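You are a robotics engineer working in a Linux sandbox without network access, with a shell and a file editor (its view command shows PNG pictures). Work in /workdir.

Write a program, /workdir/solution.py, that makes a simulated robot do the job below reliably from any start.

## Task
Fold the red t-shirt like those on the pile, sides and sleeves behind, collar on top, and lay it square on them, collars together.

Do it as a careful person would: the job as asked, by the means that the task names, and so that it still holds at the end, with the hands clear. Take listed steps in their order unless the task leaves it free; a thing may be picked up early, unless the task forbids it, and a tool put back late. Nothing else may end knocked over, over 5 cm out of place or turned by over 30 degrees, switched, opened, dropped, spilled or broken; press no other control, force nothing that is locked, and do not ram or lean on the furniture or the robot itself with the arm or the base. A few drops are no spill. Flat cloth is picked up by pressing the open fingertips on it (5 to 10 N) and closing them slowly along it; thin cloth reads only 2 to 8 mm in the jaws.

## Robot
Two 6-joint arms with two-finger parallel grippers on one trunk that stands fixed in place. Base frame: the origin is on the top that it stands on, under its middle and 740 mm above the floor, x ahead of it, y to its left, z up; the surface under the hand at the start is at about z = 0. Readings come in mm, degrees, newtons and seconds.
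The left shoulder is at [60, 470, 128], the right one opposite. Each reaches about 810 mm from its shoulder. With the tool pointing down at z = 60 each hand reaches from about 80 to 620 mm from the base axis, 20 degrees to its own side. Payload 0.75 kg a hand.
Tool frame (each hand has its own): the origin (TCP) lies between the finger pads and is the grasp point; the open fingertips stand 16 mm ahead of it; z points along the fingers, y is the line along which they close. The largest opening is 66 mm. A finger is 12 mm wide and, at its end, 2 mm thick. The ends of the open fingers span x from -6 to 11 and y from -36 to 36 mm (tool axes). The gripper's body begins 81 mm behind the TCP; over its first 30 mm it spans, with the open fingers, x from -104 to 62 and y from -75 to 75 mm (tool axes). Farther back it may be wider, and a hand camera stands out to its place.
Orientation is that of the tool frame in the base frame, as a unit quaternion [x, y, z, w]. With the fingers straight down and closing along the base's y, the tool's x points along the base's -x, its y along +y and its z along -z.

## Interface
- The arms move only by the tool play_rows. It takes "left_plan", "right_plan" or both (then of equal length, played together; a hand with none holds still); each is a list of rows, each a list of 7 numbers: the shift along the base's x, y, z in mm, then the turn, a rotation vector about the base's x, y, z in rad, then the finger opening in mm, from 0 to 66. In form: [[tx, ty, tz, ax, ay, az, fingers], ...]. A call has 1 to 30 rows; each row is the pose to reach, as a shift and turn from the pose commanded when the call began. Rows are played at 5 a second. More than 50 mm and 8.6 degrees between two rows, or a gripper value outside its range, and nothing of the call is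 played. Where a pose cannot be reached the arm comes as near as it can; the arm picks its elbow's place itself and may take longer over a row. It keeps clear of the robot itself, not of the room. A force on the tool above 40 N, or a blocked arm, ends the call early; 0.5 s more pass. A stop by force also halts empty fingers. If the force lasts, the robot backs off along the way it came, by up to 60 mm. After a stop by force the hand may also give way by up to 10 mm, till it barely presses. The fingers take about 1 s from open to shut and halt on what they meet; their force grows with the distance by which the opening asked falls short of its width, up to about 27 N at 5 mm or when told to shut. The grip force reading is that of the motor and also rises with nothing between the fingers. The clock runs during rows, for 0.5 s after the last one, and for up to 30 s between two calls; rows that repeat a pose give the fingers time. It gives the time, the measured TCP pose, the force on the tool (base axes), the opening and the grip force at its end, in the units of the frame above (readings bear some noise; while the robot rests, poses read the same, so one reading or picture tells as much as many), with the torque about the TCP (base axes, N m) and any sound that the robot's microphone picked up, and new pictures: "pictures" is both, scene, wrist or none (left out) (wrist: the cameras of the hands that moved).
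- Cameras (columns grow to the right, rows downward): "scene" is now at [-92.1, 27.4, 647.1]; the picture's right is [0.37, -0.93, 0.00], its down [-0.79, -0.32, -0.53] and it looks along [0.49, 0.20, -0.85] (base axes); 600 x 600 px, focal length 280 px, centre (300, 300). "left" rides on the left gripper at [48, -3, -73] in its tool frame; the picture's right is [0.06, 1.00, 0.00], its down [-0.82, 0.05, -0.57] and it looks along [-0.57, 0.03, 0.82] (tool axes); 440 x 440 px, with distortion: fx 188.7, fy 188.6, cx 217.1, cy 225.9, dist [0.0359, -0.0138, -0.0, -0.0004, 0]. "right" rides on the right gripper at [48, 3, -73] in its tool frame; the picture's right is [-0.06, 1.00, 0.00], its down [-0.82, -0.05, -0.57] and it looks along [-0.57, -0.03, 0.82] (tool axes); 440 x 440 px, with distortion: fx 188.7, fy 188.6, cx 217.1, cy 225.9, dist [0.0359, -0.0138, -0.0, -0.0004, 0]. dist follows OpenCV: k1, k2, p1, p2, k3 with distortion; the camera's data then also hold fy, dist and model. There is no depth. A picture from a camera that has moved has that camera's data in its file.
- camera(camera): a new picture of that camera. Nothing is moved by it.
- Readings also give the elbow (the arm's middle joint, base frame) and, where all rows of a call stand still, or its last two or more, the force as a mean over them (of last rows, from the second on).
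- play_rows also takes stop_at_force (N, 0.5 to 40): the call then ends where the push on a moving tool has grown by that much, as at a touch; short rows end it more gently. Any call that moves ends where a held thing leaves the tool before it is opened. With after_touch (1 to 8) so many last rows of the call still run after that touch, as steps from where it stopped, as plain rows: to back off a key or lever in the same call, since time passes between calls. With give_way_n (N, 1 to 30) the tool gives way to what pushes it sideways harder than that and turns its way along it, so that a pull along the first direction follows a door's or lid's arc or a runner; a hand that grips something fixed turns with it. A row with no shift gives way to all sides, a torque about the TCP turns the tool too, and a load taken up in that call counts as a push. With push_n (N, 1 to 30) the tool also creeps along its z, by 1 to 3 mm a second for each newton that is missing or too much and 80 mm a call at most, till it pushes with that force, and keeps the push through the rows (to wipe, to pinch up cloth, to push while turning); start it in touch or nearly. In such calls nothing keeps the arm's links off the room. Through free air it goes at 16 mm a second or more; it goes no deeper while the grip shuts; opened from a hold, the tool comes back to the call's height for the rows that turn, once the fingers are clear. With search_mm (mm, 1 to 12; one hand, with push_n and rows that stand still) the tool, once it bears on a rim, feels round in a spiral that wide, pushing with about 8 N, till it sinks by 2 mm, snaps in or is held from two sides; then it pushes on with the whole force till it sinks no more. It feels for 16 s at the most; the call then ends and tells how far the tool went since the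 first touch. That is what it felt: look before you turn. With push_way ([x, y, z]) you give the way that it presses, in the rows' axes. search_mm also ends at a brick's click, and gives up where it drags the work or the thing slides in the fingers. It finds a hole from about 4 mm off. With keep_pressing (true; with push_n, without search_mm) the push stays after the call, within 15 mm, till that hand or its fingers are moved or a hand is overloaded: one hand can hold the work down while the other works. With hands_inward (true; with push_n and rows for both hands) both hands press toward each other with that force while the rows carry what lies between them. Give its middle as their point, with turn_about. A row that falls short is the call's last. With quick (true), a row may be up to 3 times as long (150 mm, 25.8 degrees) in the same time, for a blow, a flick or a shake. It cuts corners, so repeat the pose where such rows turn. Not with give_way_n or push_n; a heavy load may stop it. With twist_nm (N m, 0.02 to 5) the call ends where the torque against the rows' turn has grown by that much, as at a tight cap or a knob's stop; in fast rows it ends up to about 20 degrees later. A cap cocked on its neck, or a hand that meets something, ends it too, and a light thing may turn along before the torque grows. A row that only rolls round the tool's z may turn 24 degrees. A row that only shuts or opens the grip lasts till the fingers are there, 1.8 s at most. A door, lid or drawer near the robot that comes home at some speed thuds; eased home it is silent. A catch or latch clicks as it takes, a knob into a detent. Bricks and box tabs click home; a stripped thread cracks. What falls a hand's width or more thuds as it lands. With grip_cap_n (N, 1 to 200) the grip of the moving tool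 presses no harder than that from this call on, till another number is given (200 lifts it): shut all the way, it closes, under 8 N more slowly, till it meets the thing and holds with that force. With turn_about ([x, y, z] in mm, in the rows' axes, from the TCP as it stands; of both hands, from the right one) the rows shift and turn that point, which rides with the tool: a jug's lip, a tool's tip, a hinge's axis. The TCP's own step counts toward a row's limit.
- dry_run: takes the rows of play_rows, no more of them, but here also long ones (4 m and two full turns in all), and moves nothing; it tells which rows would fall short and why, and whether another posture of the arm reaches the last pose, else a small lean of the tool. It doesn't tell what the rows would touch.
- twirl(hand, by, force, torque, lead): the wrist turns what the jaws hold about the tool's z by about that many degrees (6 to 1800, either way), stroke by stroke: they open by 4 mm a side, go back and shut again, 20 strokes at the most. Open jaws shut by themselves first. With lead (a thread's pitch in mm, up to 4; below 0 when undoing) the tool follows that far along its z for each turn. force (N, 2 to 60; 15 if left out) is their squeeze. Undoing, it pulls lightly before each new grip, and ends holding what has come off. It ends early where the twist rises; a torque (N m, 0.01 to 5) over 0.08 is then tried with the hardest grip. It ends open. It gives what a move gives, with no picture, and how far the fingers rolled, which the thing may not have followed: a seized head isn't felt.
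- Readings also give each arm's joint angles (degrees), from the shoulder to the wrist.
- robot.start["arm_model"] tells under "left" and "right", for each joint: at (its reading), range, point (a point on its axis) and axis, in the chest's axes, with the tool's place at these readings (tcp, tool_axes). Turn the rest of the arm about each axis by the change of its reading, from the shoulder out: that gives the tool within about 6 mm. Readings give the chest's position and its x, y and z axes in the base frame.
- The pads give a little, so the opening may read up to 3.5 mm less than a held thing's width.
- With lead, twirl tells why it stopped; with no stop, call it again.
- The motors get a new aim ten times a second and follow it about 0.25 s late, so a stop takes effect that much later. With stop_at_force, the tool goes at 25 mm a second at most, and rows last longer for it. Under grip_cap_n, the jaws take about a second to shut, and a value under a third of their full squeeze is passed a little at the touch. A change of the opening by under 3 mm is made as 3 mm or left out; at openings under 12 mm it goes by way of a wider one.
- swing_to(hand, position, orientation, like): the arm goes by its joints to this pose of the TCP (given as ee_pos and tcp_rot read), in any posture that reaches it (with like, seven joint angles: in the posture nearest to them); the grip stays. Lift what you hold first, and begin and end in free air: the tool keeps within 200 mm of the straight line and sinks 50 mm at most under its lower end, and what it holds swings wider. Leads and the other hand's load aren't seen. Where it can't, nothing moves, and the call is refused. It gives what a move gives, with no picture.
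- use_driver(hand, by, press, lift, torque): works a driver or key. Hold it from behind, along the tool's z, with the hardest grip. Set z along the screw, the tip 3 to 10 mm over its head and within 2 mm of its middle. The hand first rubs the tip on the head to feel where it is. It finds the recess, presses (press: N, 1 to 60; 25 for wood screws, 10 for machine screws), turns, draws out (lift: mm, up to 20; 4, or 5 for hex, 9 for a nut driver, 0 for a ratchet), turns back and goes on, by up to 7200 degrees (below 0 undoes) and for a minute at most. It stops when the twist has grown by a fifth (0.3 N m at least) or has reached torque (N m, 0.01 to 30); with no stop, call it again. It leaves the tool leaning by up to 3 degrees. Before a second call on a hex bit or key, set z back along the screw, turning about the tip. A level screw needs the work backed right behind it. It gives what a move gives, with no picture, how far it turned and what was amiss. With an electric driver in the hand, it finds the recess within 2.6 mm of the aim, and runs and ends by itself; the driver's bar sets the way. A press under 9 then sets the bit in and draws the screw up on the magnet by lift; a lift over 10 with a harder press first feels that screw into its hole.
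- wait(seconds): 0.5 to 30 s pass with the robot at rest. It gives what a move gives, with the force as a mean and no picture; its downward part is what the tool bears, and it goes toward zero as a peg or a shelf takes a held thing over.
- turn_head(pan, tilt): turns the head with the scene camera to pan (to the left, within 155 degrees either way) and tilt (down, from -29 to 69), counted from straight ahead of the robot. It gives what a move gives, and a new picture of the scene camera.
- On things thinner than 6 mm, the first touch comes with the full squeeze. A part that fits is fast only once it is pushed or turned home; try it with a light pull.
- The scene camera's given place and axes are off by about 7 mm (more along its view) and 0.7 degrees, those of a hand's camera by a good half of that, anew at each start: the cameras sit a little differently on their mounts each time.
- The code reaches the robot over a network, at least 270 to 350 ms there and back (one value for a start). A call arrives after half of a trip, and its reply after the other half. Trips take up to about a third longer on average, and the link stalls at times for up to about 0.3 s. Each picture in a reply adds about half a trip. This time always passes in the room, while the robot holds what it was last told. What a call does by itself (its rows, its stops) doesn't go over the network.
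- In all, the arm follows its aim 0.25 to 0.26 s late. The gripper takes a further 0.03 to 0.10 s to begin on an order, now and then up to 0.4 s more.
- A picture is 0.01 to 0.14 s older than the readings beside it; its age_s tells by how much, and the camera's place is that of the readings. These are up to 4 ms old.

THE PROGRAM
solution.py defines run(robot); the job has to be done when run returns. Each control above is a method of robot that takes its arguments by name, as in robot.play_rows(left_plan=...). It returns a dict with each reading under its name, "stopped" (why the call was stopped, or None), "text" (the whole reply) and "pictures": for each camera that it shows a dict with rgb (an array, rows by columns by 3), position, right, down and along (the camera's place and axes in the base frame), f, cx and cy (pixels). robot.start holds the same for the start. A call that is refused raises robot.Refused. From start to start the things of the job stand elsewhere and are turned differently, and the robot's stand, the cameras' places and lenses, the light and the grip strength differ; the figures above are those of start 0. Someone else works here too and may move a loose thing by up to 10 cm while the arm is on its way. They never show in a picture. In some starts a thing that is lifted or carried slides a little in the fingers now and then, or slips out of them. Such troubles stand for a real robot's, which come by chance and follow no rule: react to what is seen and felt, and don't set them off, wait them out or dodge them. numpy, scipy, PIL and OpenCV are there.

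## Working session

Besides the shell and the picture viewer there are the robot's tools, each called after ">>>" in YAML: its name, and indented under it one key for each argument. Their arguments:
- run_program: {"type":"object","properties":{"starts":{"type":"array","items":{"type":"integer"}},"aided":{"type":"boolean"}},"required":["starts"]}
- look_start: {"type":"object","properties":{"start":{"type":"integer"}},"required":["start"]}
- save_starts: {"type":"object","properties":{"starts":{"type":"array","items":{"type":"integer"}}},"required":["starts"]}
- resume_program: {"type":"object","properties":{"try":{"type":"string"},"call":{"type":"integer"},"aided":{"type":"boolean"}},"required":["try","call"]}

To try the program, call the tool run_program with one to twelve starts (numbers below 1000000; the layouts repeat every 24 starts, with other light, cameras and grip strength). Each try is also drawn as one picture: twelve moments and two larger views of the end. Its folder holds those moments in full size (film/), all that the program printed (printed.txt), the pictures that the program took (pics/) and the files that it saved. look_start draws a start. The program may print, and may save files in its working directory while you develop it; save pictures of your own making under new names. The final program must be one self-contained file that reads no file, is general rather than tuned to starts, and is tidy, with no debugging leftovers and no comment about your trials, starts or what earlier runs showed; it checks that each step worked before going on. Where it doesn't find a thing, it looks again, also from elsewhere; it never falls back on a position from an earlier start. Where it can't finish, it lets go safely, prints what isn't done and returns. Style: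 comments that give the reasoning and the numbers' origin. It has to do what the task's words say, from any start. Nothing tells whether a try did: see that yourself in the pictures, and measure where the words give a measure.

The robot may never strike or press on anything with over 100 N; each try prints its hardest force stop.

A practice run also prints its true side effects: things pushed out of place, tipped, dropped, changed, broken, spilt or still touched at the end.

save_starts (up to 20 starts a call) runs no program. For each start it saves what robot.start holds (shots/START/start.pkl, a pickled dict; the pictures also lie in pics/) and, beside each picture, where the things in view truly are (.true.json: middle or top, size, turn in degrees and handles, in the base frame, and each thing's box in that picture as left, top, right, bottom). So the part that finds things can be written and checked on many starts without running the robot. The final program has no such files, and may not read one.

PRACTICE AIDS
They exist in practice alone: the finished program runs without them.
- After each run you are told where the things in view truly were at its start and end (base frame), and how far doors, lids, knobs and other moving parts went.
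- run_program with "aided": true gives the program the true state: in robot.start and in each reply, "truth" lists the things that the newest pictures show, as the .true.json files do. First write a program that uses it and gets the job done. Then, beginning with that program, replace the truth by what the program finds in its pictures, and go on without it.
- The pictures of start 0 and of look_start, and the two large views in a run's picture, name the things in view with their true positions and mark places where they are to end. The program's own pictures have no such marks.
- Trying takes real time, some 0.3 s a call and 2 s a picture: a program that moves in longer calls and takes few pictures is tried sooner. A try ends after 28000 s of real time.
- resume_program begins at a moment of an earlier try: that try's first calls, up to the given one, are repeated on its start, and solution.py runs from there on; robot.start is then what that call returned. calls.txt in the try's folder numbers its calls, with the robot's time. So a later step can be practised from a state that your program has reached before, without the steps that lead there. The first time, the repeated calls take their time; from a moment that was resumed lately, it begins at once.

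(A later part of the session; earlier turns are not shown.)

View /workdir/out/starts0.png

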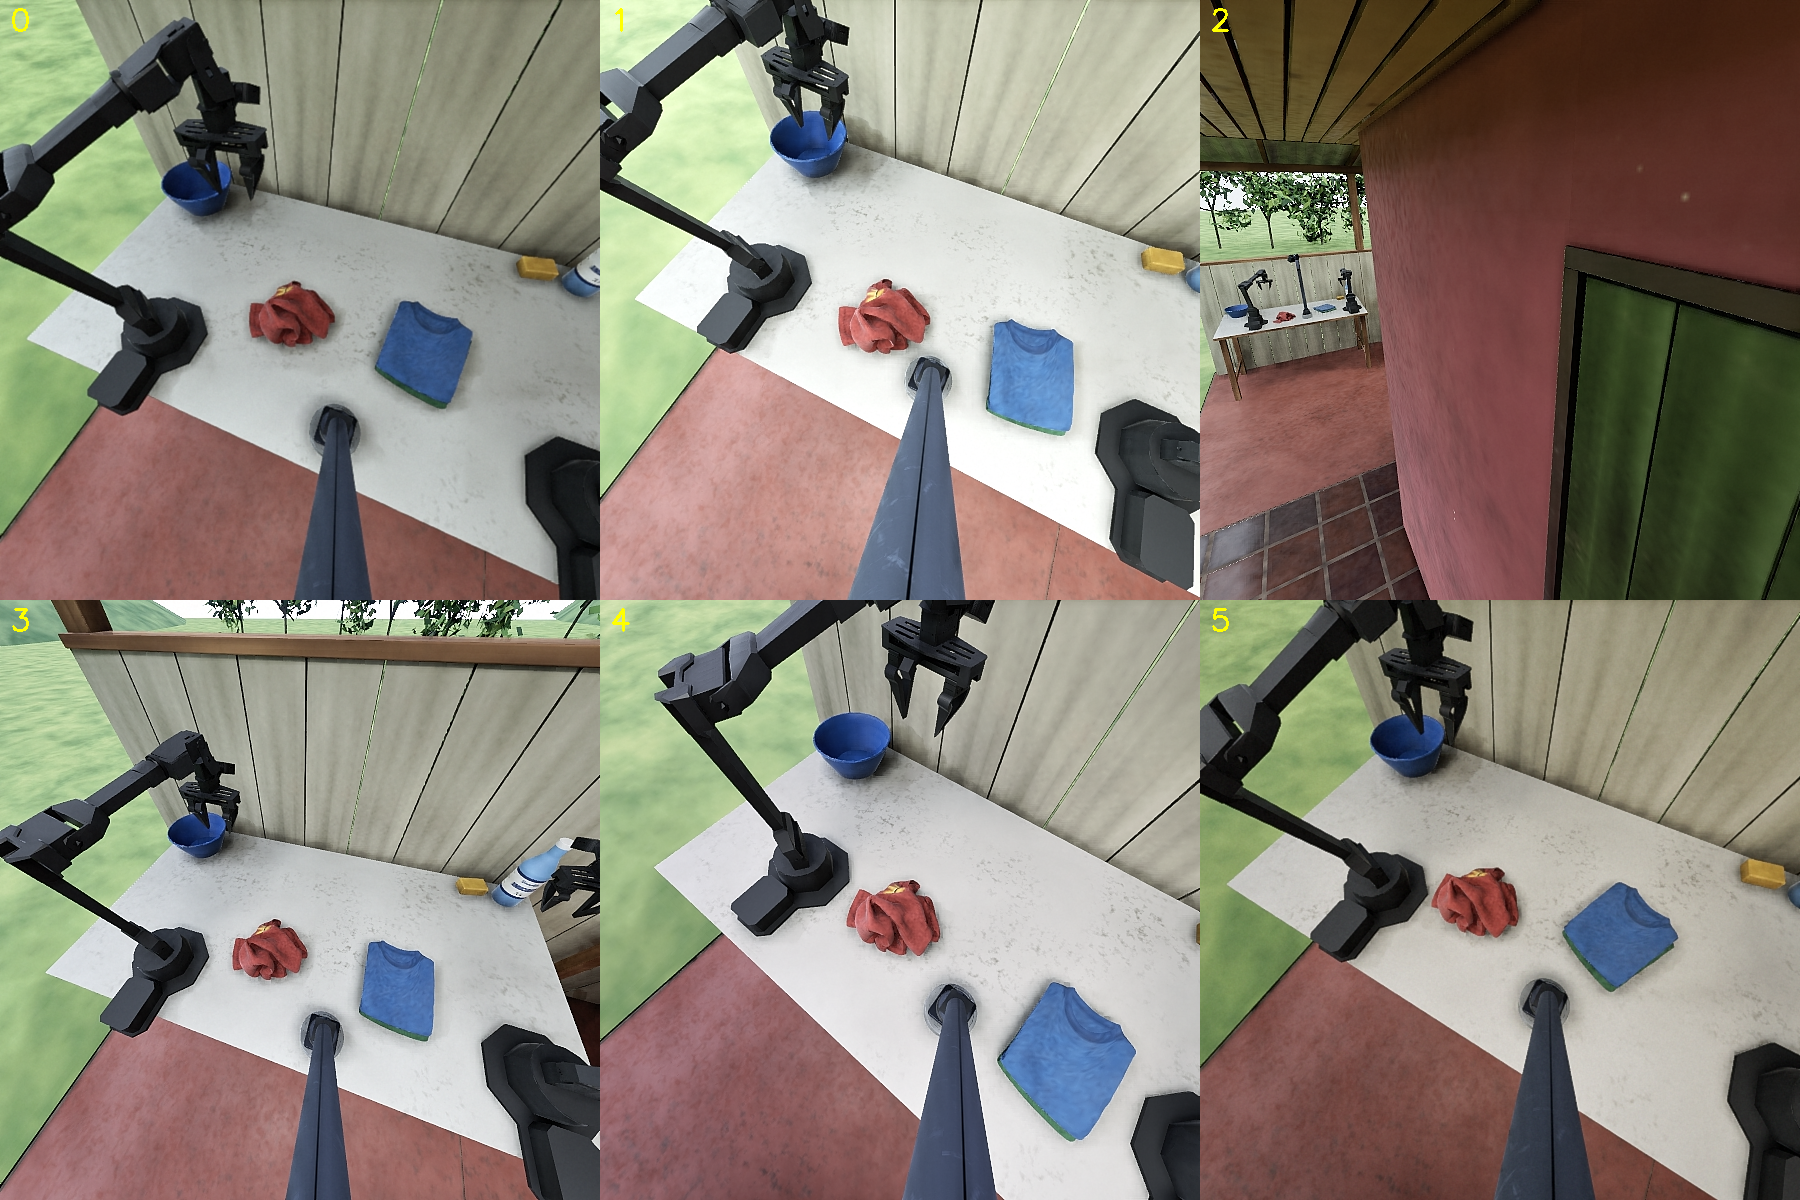

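View /workdir/out/starts1.png

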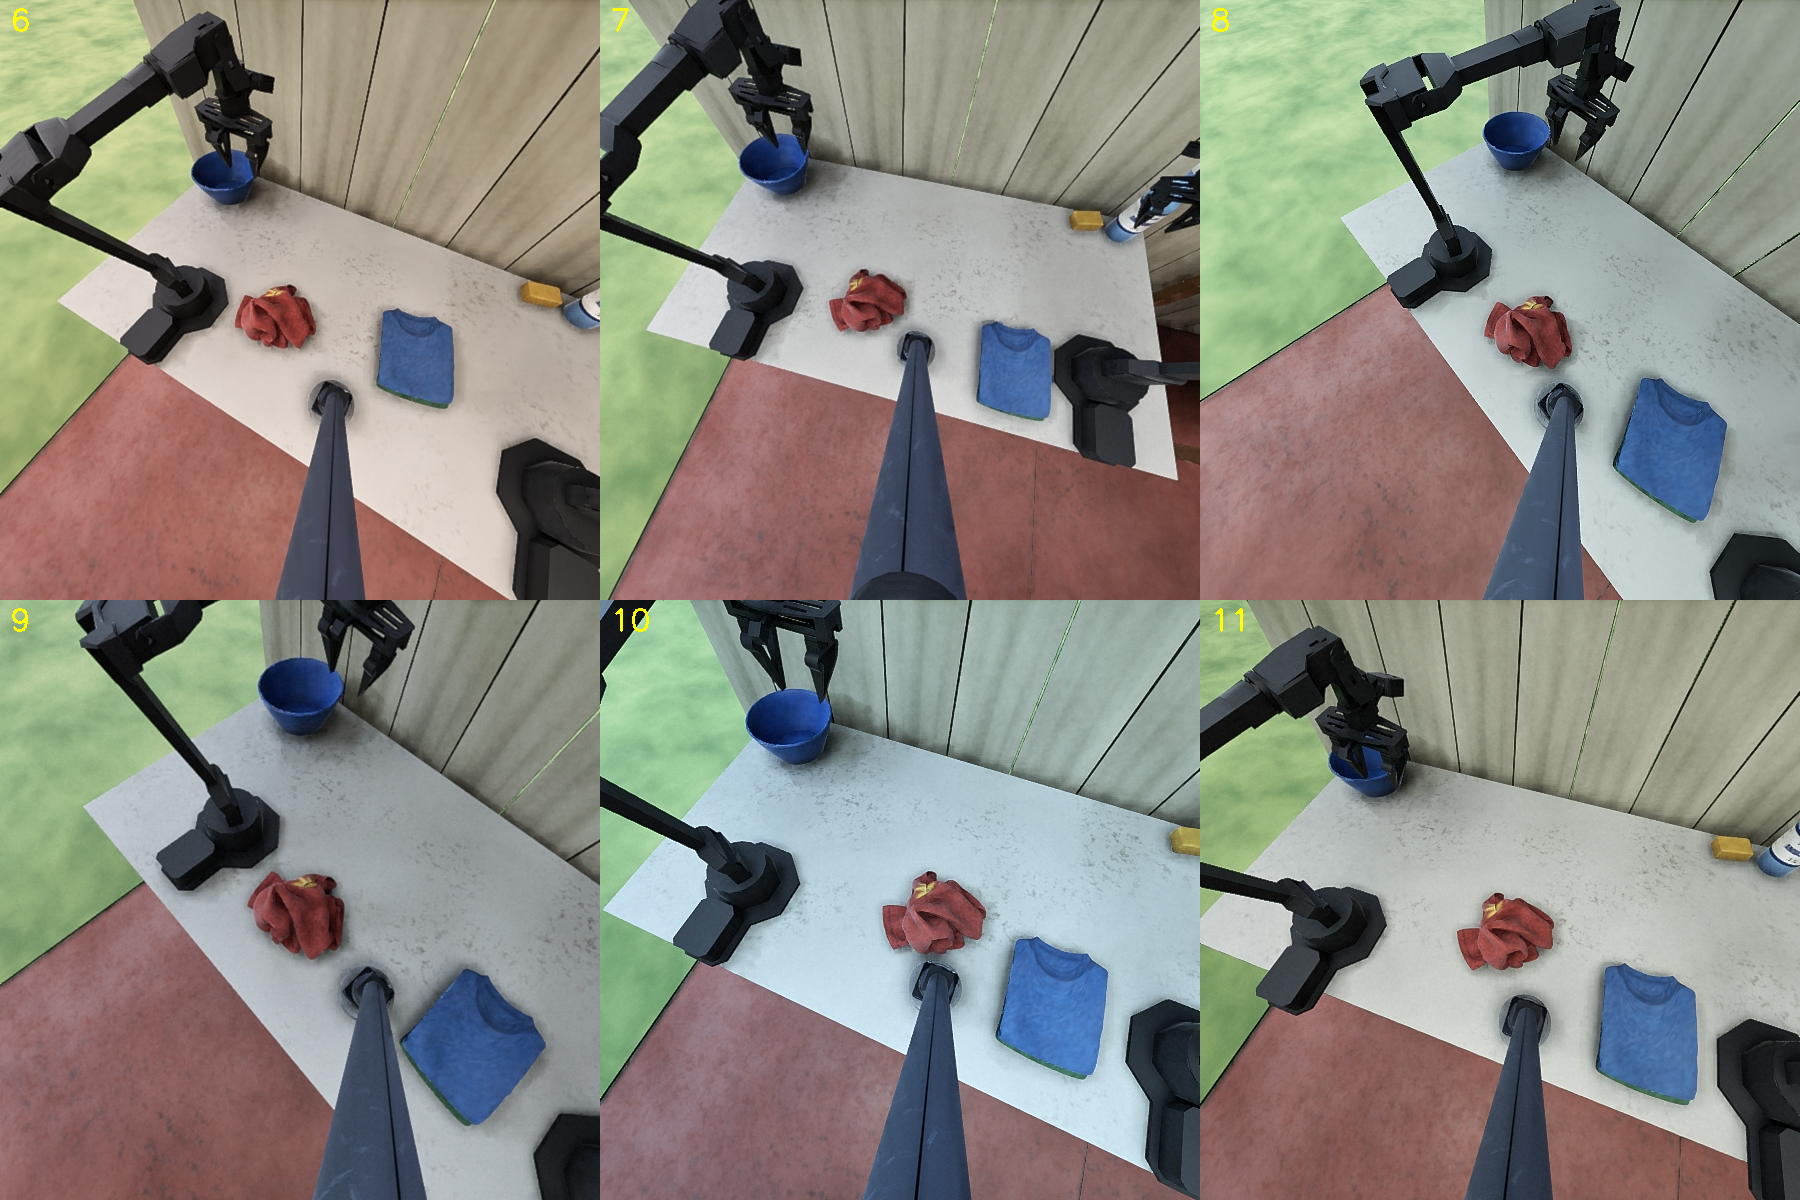

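View /workdir/out/starts2.png

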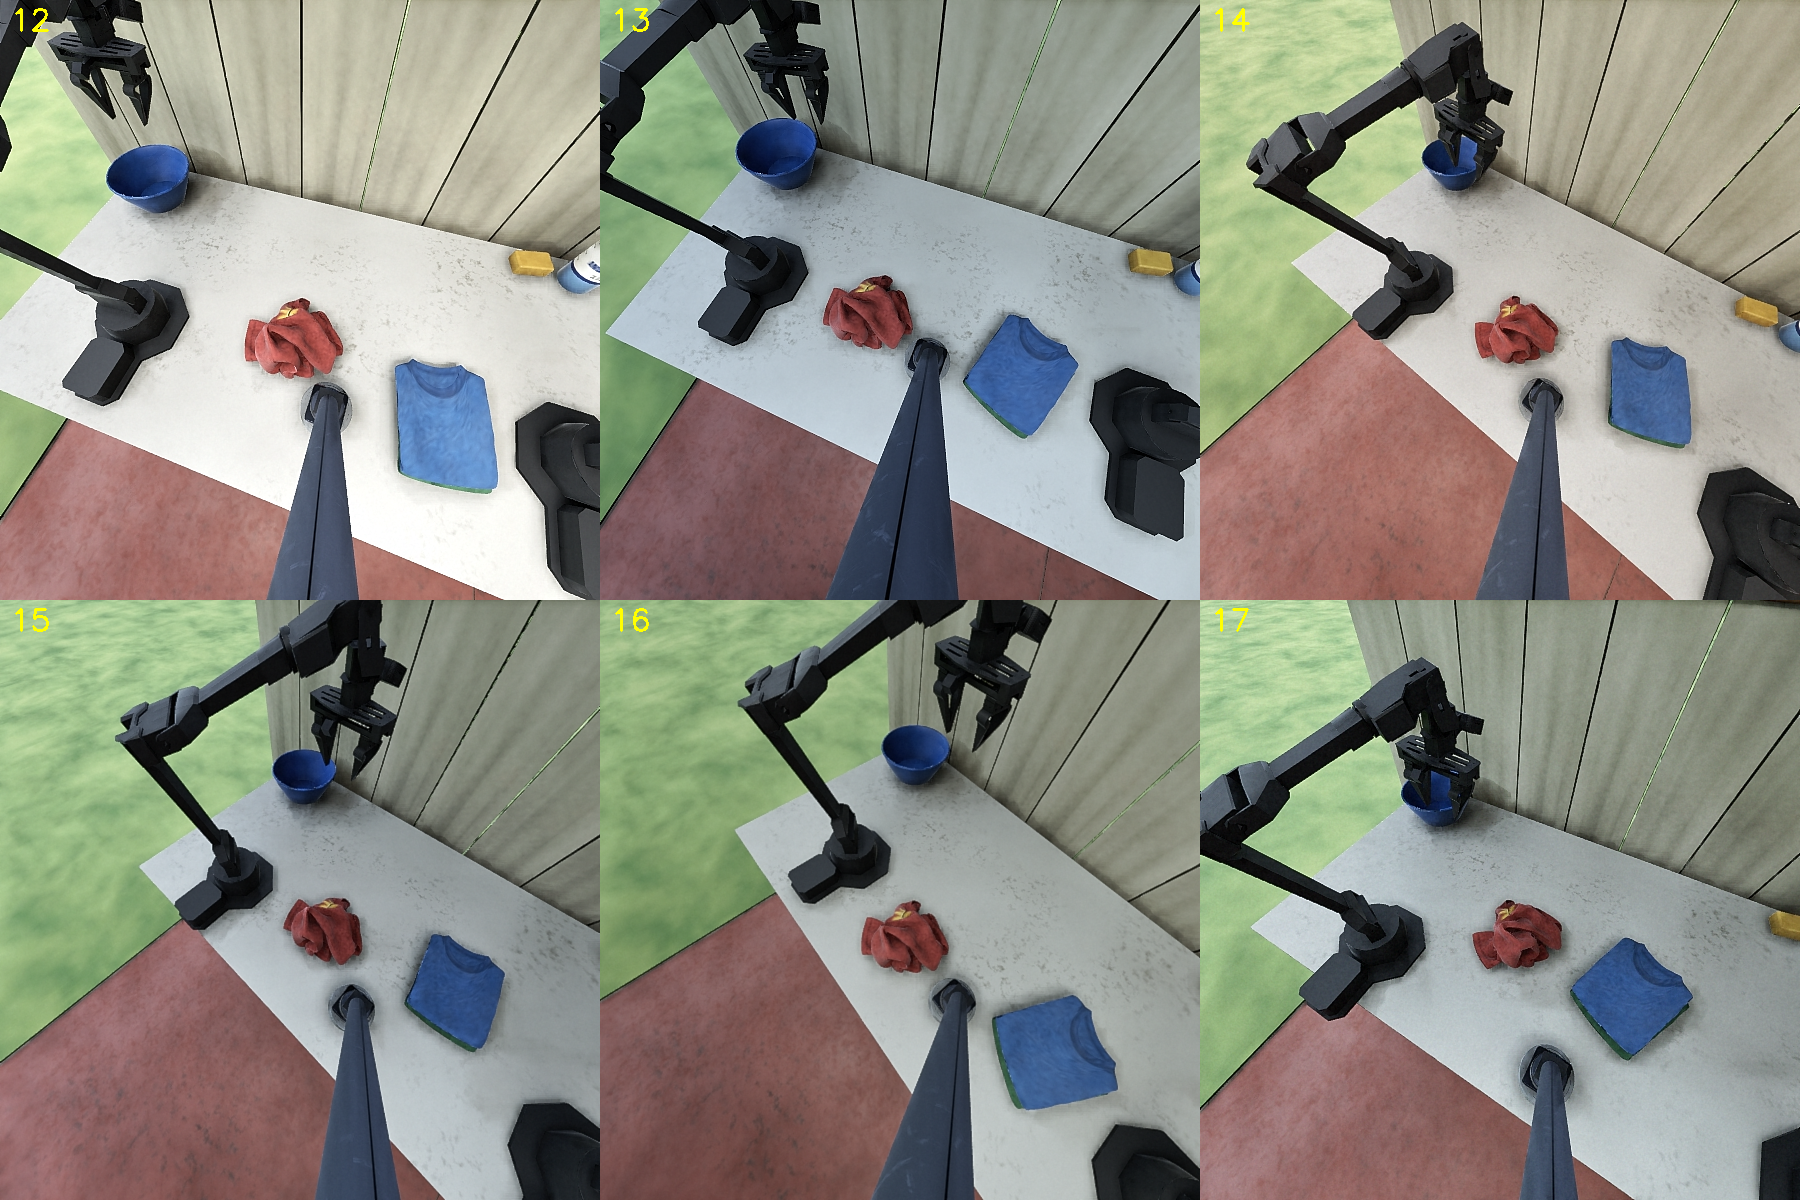

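View /workdir/out/starts3.png

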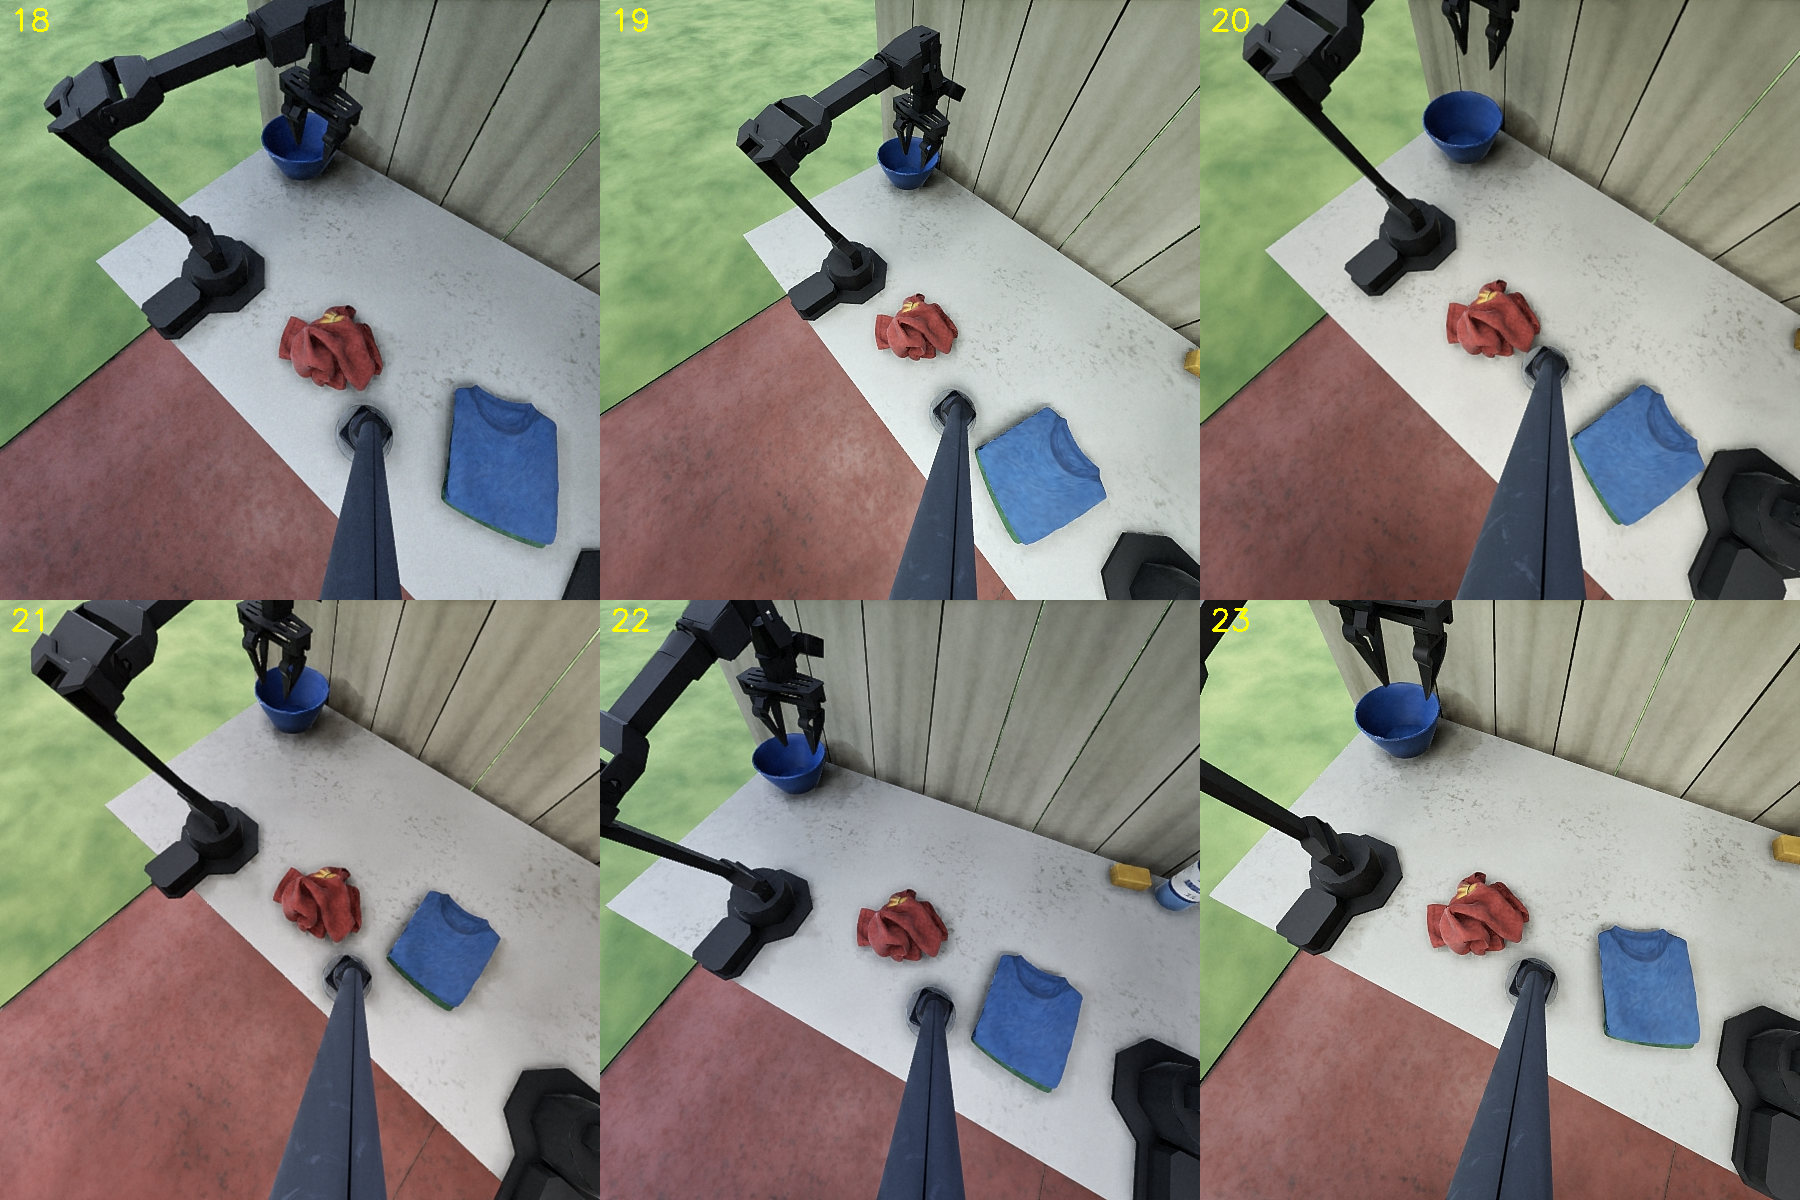

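>>> save_starts:
  starts: [26,50,74,27,28,1000,1001,1002,1003,1004,1005,1006,1007,1008,1009,1010]

```text
shots/26: start.pkl, pics/000_scene.true.json, pics/000_right.true.json, pics/000_left.true.json
shots/50: start.pkl, pics/000_scene.true.json, pics/000_right.true.json, pics/000_left.true.json
shots/74: start.pkl, pics/000_scene.true.json, pics/000_right.true.json, pics/000_left.true.json
shots/27: start.pkl, pics/000_scene.true.json, pics/000_right.true.json, pics/000_left.true.json
shots/28: start.pkl, pics/000_scene.true.json, pics/000_right.true.json, pics/000_left.true.json
shots/1000: start.pkl, pics/000_scene.true.json, pics/000_right.true.json, pics/000_left.true.json
shots/1001: start.pkl, pics/000_scene.true.json, pics/000_right.true.json, pics/000_left.true.json
shots/1002: start.pkl, pics/000_scene.true.json, pics/000_right.true.json, pics/000_left.true.json
shots/1003: start.pkl, pics/000_scene.true.json, pics/000_right.true.json, pics/000_left.true.json
shots/1004: start.pkl, pics/000_scene.true.json, pics/000_right.true.json, pics/000_left.true.json
shots/1005: start.pkl, pics/000_scene.true.json, pics/000_right.true.json, pics/000_left.true.json
shots/1006: start.pkl, pics/000_scene.true.json, pics/000_right.true.json, pics/000_left.true.json
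shots/1007: start.pkl, pics/000_scene.true.json, pics/000_right.true.json, pics/000_left.true.json
shots/1008: start.pkl, pics/000_scene.true.json, pics/000_right.true.json, pics/000_left.true.json
shots/1009: start.pkl, pics/000_scene.true.json, pics/000_right.true.json, pics/000_left.true.json
shots/1010: start.pkl, pics/000_scene.true.json, pics/000_right.true.json, pics/000_left.true.json
```

```bash
cd /workdir; python3 - <<'E'
import pickle,json,numpy as np,cv2,glob
for s in [0,24,48,1,25,2,26,50,74,3,27,4,28]+list(range(1000,1011)):
    d=pickle.load(open(f'shots/{s}/start.pkl','rb'))
    t=json.load(open(f'shots/{s}/pics/000_scene.true.json'))
    print(s,s%24,d.get('head pan, tilt'),d['pictures']['scene']['position'],d['pictures']['scene']['f'],[ (x['centre'],x.get('neck')) for x in t['things'] if x['name'].startswith('red')], d['pictures']['left']['f'],d['pictures']['left']['dist'])
ims=[]
for s in [0,10,11,17,2,26]:
    d=pickle.load(open(f'shots/{s}/start.pkl','rb'))
    ims.append(cv2.resize(d['pictures']['left']['rgb'][:,:,::-1],None,fx=1.4,fy=1.4,interpolation=cv2.INTER_CUBIC))
cv2.imwrite('out/a.png',np.vstack([np.hstack(ims[:3]),np.hstack(ims[3:])]))
E
```

```text
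0 0 [22.0, 58.0] [-92.1  27.4 647.1] 279.9 [([222.0, 184.0, 32.0], [276.0, 205.0, 2.0])] 188.7 [ 0.0359 -0.0138 -0.     -0.0004  0.    ]
24 0 [25.9, 61.5] [-98.   30.  642.7] 281.6 [([222.0, 184.0, 32.0], [276.0, 205.0, 2.0])] 188.7 [ 0.0359 -0.0138 -0.     -0.0004  0.    ]
48 0 [24.2, 54.8] [-89.8  31.6 651.3] 267.3 [([222.0, 184.0, 32.0], [276.0, 205.0, 2.0])] 188.7 [ 0.0359 -0.0138 -0.     -0.0004  0.    ]
1 1 [26.1, 66.1] [-103.8   27.5  637.3] 277.7 [([90.0, 149.0, 32.0], [140.0, 176.0, 2.0])] 188.7 [ 0.0359 -0.0138 -0.     -0.0004  0.    ]
25 1 [29.0, 67.7] [-107.2   29.2  635.7] 276.6 [([90.0, 149.0, 32.0], [140.0, 176.0, 2.0])] 188.7 [ 0.0359 -0.0138 -0.     -0.0004  0.    ]
2 2 None [-4.1038e+03  3.3000e+00  1.3661e+03] 342.3 [([51.0, 211.0, 32.0], [97.0, 245.0, 2.0])] 188.7 [ 0.0359 -0.0138 -0.     -0.0004  0.    ]
26 2 [37.4, 62.0] [-105.8   41.4  642.1] 308.6 [([51.0, 211.0, 32.0], [97.0, 245.0, 2.0])] 188.7 [ 0.0359 -0.0138 -0.     -0.0004  0.    ]
50 2 [45.4, 64.1] [-114.1   46.4  639.6] 247.7 [([51.0, 211.0, 32.0], [97.0, 245.0, 2.0])] 188.7 [ 0.0359 -0.0138 -0.     -0.0004  0.    ]
74 2 [36.9, 68.8] [-112.9   35.3  634.6] 283.2 [([51.0, 211.0, 32.0], [97.0, 245.0, 2.0])] 188.7 [ 0.0359 -0.0138 -0.     -0.0004  0.    ]
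3 3 [17.1, 52.8] [-84.2  23.4 653.9] 228.9 [([169.0, 197.0, 32.0], [224.0, 212.0, 2.0])] 188.7 [ 0.0359 -0.0138 -0.     -0.0004  0.    ]
27 3 [36.9, 60.2] [-103.6   42.4  644.2] 238.8 [([169.0, 197.0, 32.0], [224.0, 212.0, 2.0])] 188.7 [ 0.0359 -0.0138 -0.     -0.0004  0.    ]
4 4 [38.7, 63.9] [-108.7   41.   639.9] 286.5 [([93.0, 211.0, 32.0], [148.0, 227.0, 2.0])] 188.7 [ 0.0359 -0.0138 -0.     -0.0004  0.    ]
28 4 [48.8, 68.8] [-121.2   44.2  634.5] 290.9 [([93.0, 211.0, 32.0], [148.0, 227.0, 2.0])] 188.7 [ 0.0359 -0.0138 -0.     -0.0004  0.    ]
1000 16 [56.7, 68.8] [-127.7   49.2  634.6] 242.2 [([15.0, 179.0, 32.0], [59.0, 216.0, 2.0])] 188.7 [ 0.0359 -0.0138 -0.     -0.0004  0.    ]
1001 17 [26.9, 56.5] [-93.2  34.  648.9] 252.9 [([243.0, 183.0, 32.0], [282.0, 225.0, 2.0])] 188.7 [ 0.0359 -0.0138 -0.     -0.0004  0.    ]
1002 18 [17.1, 60.0] [-92.4  20.9 644.5] 260.0 [([92.0, 149.0, 32.0], [146.0, 169.0, 2.0])] 188.7 [ 0.0359 -0.0138 -0.     -0.0004  0.    ]
1003 19 [37.3, 59.4] [-103.1   43.4  645.3] 238.9 [([81.0, 205.0, 32.0], [121.0, 246.0, 2.0])] 188.7 [ 0.0359 -0.0138 -0.     -0.0004  0.    ]
1004 20 [45.3, 68.8] [-118.5   41.8  634.5] 243.4 [([12.0, 156.0, 32.0], [59.0, 189.0, 2.0])] 188.7 [ 0.0359 -0.0138 -0.     -0.0004  0.    ]
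1005 21 [19.7, 60.9] [-94.5  23.5 643.3] 226.7 [([101.0, 155.0, 32.0], [158.0, 163.0, 2.0])] 188.7 [ 0.0359 -0.0138 -0.     -0.0004  0.    ]
1006 22 [12.7, 66.7] [-99.7  13.6 636.7] 249.0 [([152.0, 136.0, 32.0], [206.0, 154.0, 2.0])] 188.7 [ 0.0359 -0.0138 -0.     -0.0004  0.    ]
1007 23 [49.3, 67.6] [-120.5   45.8  635.7] 227.8 [([85.0, 159.0, 32.0], [135.0, 187.0, 2.0])] 188.7 [ 0.0359 -0.0138 -0.     -0.0004  0.    ]
1008 0 [17.7, 59.9] [-92.6  21.6 644.6] 279.9 [([222.0, 184.0, 32.0], [276.0, 205.0, 2.0])] 188.7 [ 0.0359 -0.0138 -0.     -0.0004  0.    ]
1009 1 [43.1, 62.5] [-110.7   46.1  641.5] 278.3 [([90.0, 149.0, 32.0], [140.0, 176.0, 2.0])] 188.7 [ 0.0359 -0.0138 -0.     -0.0004  0.    ]
1010 2 [38.6, 68.8] [-114.    36.8  634.5] 229.2 [([51.0, 211.0, 32.0], [97.0, 245.0, 2.0])] 188.7 [ 0.0359 -0.0138 -0.     -0.0004  0.    ]
```

View /workdir/out/a.png

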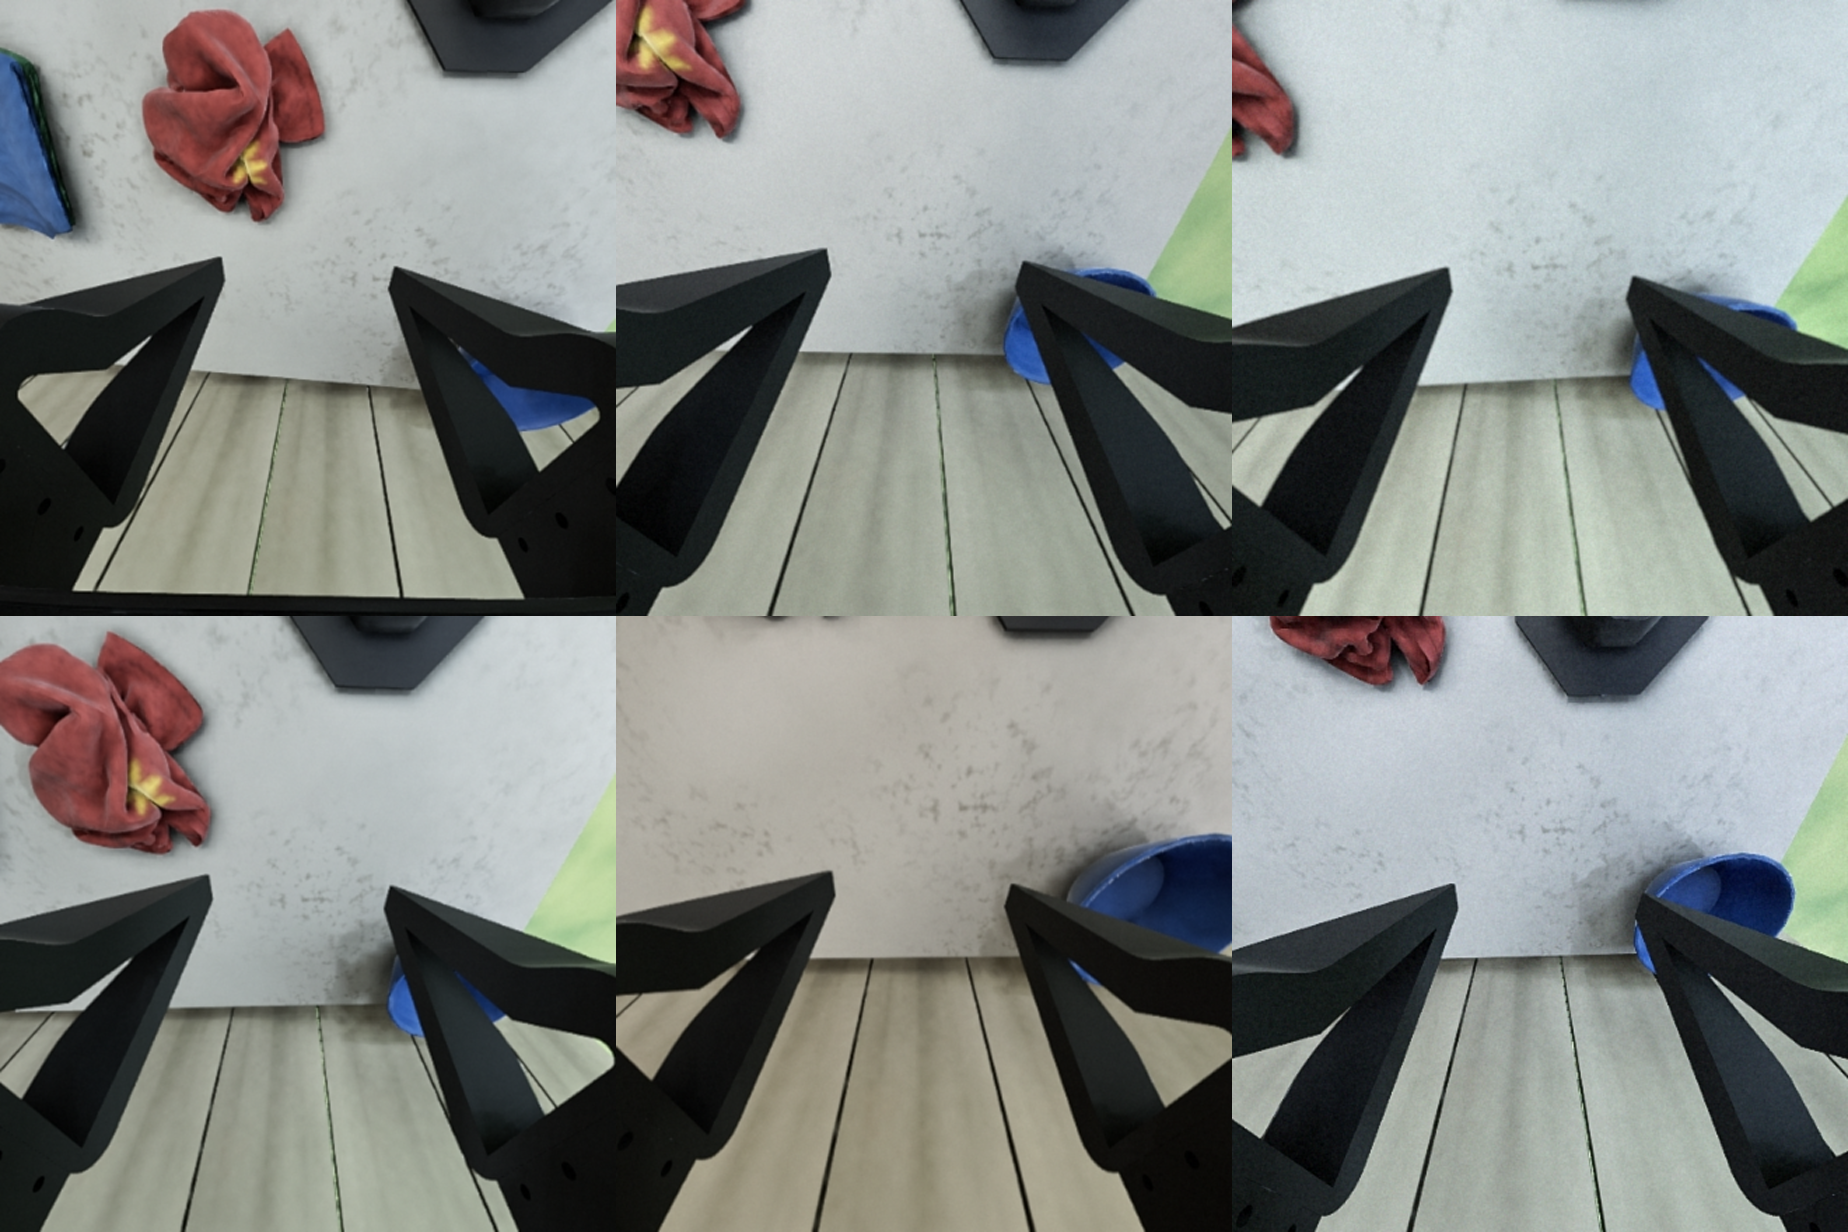

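```bash
cd /workdir; mkdir -p dev; cat > dev/base0.py <<'E'
import time, math
import numpy as np
import cv2
from scipy.spatial.transform import Rotation as Rot

DOWN = Rot.from_quat([0, 1, 0, 0])
def down(yaw=0.0):
    return Rot.from_euler('z', yaw, degrees=True) * DOWN

class Bot:
    def __init__(s, robot):
        s.r = robot; s.last = robot.start
        s.grip = {h: robot.start[h + '_grip_width'] for h in ('left', 'right')}
        s.grip = {h: min(66, max(0, g)) for h, g in s.grip.items()}
        s.t0 = time.time()
    def pos(s, h): return np.array(s.last[h + '_ee_pos'], float)
    def rot(s, h): return Rot.from_quat(s.last[h + '_tcp_rot'])
    def play(s, **kw):
        t = time.time()
        r = s.r.play_rows(**kw); s.last = r
        return r
    def move(s, goals, speed=200, turn=35, hold=0, **kw):
        n = 1; d = {}
        for h, (p, R, g) in goals.items():
            dp = np.zeros(3) if p is None else np.array(p, float) - s.pos(h)
            dr = np.zeros(3) if R is None else (R * s.rot(h).inv()).as_rotvec()
            d[h] = (dp, dr, s.grip[h] if g is None else g)
            n = max(n, math.ceil(np.linalg.norm(dp) / (speed / 5)), math.ceil(np.degrees(np.linalg.norm(dr)) / (turn / 5)))
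        plans = {}
        for h, (dp, dr, g) in d.items():
            plans[h + '_plan'] = [[*(dp * min(1, k / n)), *(dr * min(1, k / n)), g] for k in range(1, n + 1 + hold)]
            plans[h + '_plan'] = [[float(x) for x in row] for row in plans[h + '_plan']]
            s.grip[h] = g
        return s.play(**plans, **kw)
    def show(s, tag, h=None):
        r = s.last
        for hh in ([h] if h else ['left', 'right']):
            print(tag, hh, 't', r['time_s'], 'real %.0f' % (time.time() - s.t0), r[hh + '_ee_pos'], r[hh + '_force'], 'w', r[hh + '_grip_width'], r[hh + '_finger_force'], r['stopped'], flush=True)
E
cat > dev/exp1.py <<'E'
def run(robot):
    b = Bot(robot)
    th = [t for t in robot.start['truth'] if t['name'].startswith('red')][0]
    print(robot.start['truth'])
    r = robot.turn_head(pan=0, tilt=62); b.last = r
    print(r['text']); print(r.keys())
    c = th['centre']
    r = b.move({'left': ([c[0], c[1], 200], down(-40), 66)}, pictures='both'); b.show('above')
    print(r['text'])
    r = b.move({'left': ([c[0], c[1], 40], down(-40), 66)}, speed=100, pictures='both'); b.show('in')
    r = b.move({'left': (None, None, 0)}, hold=4); b.show('shut')
    r = b.move({'left': ([300, 150, 480], down(-40), 0)}, speed=150, pictures='both'); b.show('up')
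    print(r['text'])
    r = robot.turn_head(pan=15, tilt=35); b.last = r
    print(r['truth'])
    r = robot.turn_head(pan=0, tilt=10); b.last = r
    b.show('end')
E
cat dev/base0.py dev/exp1.py > solution.py
```

```text
(no output)
```

>>> run_program:
  starts: [0]
  aided: true

```text
start 0: the program ran to its end; ended at 17 s after 7 calls; force stops 0; side effects: child tee is still touched; picture: runs/005_start0/film.png
truly, at the start (base frame, mm): red t-shirt middle [222.0, 184.0, 32.0], its own corners (two of the hem, then the upper outer ends) [[177.0, 192.0, 2.0], [220.0, 171.0, 1.0], [262.0, 101.0, 1.0], [225.0, 293.0, 4.0]], the middle of its top edge [276.0, 205.0, 2.0], 21% lying open; softener bottle middle [600.0, -510.0, 125.0], turned -98.0 degrees; laundry soap middle [610.0, -400.0, 18.0], turned -78.0 degrees; folded blue t-shirt middle [255.0, -141.0, 31.0], turned -99.0 degrees; folded green t-shirt middle [252.0, -154.0, 10.0], turned -101.0 degrees
truly, at the end (base frame, mm): red t-shirt middle [278.0, 152.0, 290.0], its own corners (two of the hem, then the upper outer ends) [[260.0, 154.0, 304.0], [278.0, 139.0, 284.0], [311.0, 73.0, 209.0], [194.0, 176.0, 112.0]], the middle of its top edge [334.0, 155.0, 189.0], 15% lying open; softener bottle middle [600.0, -510.0, 125.0], turned -98.0 degrees; laundry soap middle [610.0, -400.0, 18.0], turned -78.0 degrees; folded blue t-shirt middle [255.0, -141.0, 31.0], turned -99.0 degrees; folded green t-shirt middle [252.0, -154.0, 10.0], turned -101.0 degrees
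61.9]
in left t 6.7 real 13 [221.4, 182.2, 42.9] [0.5, -0.4, 4.8] w 66.0 0.0 None
in right t 6.7 real 13 [395.5, -469.4, 203.0] [1.8, -0.5, 2.1] w 66.0 0.0 None
shut left t 10.1 real 36 [220.1, 182.7, 40.5] [-0.5, -0.2, 4.0] w 9.5 27.0 None
shut right t 10.1 real 36 [395.4, -469.5, 202.9] [1.5, -0.3, 0.6] w 66.0 0.1 None
up left t 13.4 real 62 [283.9, 155.3, 372.4] [-8.5, 10.6, -12.4] w 9.5 26.8 None
up right t 13.4 real 62 [395.4, -469.5, 202.8] [1.8, -0.3, 0.8] w 66.0 0.0 None
time_s: 13.4
left_ee_pos: [283.9, 155.3, 372.4]
left_tcp_rot: [0.343, 0.939, 0.003, -0.001]
left_force: [-8.5, 10.6, -12.4]
left_wrist_torque: [-0.25, -0.19, 0.01]
left_grip_width: 9.5
left_finger_force: 26.8
left_joint angles: [54.7, 16.4, 0.0, 38.3, -0.3, 125.5, 14.4]
left_elbow: [142.0, 354.0, 398.9]
left hand out of reach, approached as far as the arm can: row 12 (row 12: joint 5 at its end (1 is at the shoulder); short by 15.0 mm and 0.0 degrees)
right_ee_pos: [395.4, -469.5, 202.8]
right_tcp_rot: [0.001, 1.0, 0.0, -0.007]
right_force: [1.8, -0.3, 0.8]
right_wrist_torque: [0.08, 0.13, 0.0]
right_grip_width: 66.0
right_finger_force: 0.0
right_joint angles: [0.1, -3.8, 0.0, 99.2, 0.0, 85.4, 0.1]
right_elbow: [100.0, -470.0, 431.0]
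left joints allow a turn about the tool's z of: [190.0, -160.0]
chest position: [0.0, 0.0, 127.8]
chest axes: [[1.0, 0.0, 0.0], [0.0, 1.0, 0.0], [0.0, 0.0, 1.0]]
head pan, tilt: [0.1, 61.9]
[{'name': 'red t-shirt', 'centre': [278.0, 152.0, 290.0], 'corners': [[380.0, 185.0, 178.0], [239.0, 215.0, 325.0], [164.0, 167.0, 197.0], [281.0, 53.0, 293.0]], 'top_z': 398.0, 'own_corners': [[260.0, 154.0, 304.0], [278.0, 139.0, 284.0], [312.0, 73.0, 209.0], [194.0, 176.0, 112.0]], 'lies_open': 0.15, 'neck': [334.0, 155.0, 189.0]}, {'name': 'softener bottle', 'centre': [600.0, -510.0, 125.0], 'size': [80.0, 76.0, 250.0], 'yaw': -98.0, 'tilt': 0, 'foot_top_z': [0.0, 250.0]}, {'name': 'laundry soap', 'centre': [610.0, -400.0, 18.0], 'size': [84.0, 56.0, 36.0], 'yaw': -78.0, 'tilt': 0, 'foot_top_z': [0.0, 36.0]}, {'name': 'folded blue t-shirt', 'centre': [255.0, -141.0, 31.0], 'size': [189.0, 229.0, 21.0], 'yaw': -99.0, 'tilt': 0, 'foot_top_z': [21.0, 42.0]}, {'name': 'folded green t-shirt', 'centre': [252.0, -154.0, 10.0], 'size': [189.0, 229.0, 21.0], 'yaw': -101.0, 'tilt': 0, 'foot_top_z': [-2.0, 22.0]}]
end left t 17.1 real 87 [283.9, 155.3, 372.6] [-7.9, 9.6, -9.8] w 9.5 26.9 None
end right t 17.1 real 87 [395.4, -469.5, 202.8] [2.2, -0.2, 0.6] w 66.0 0.0 None
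```

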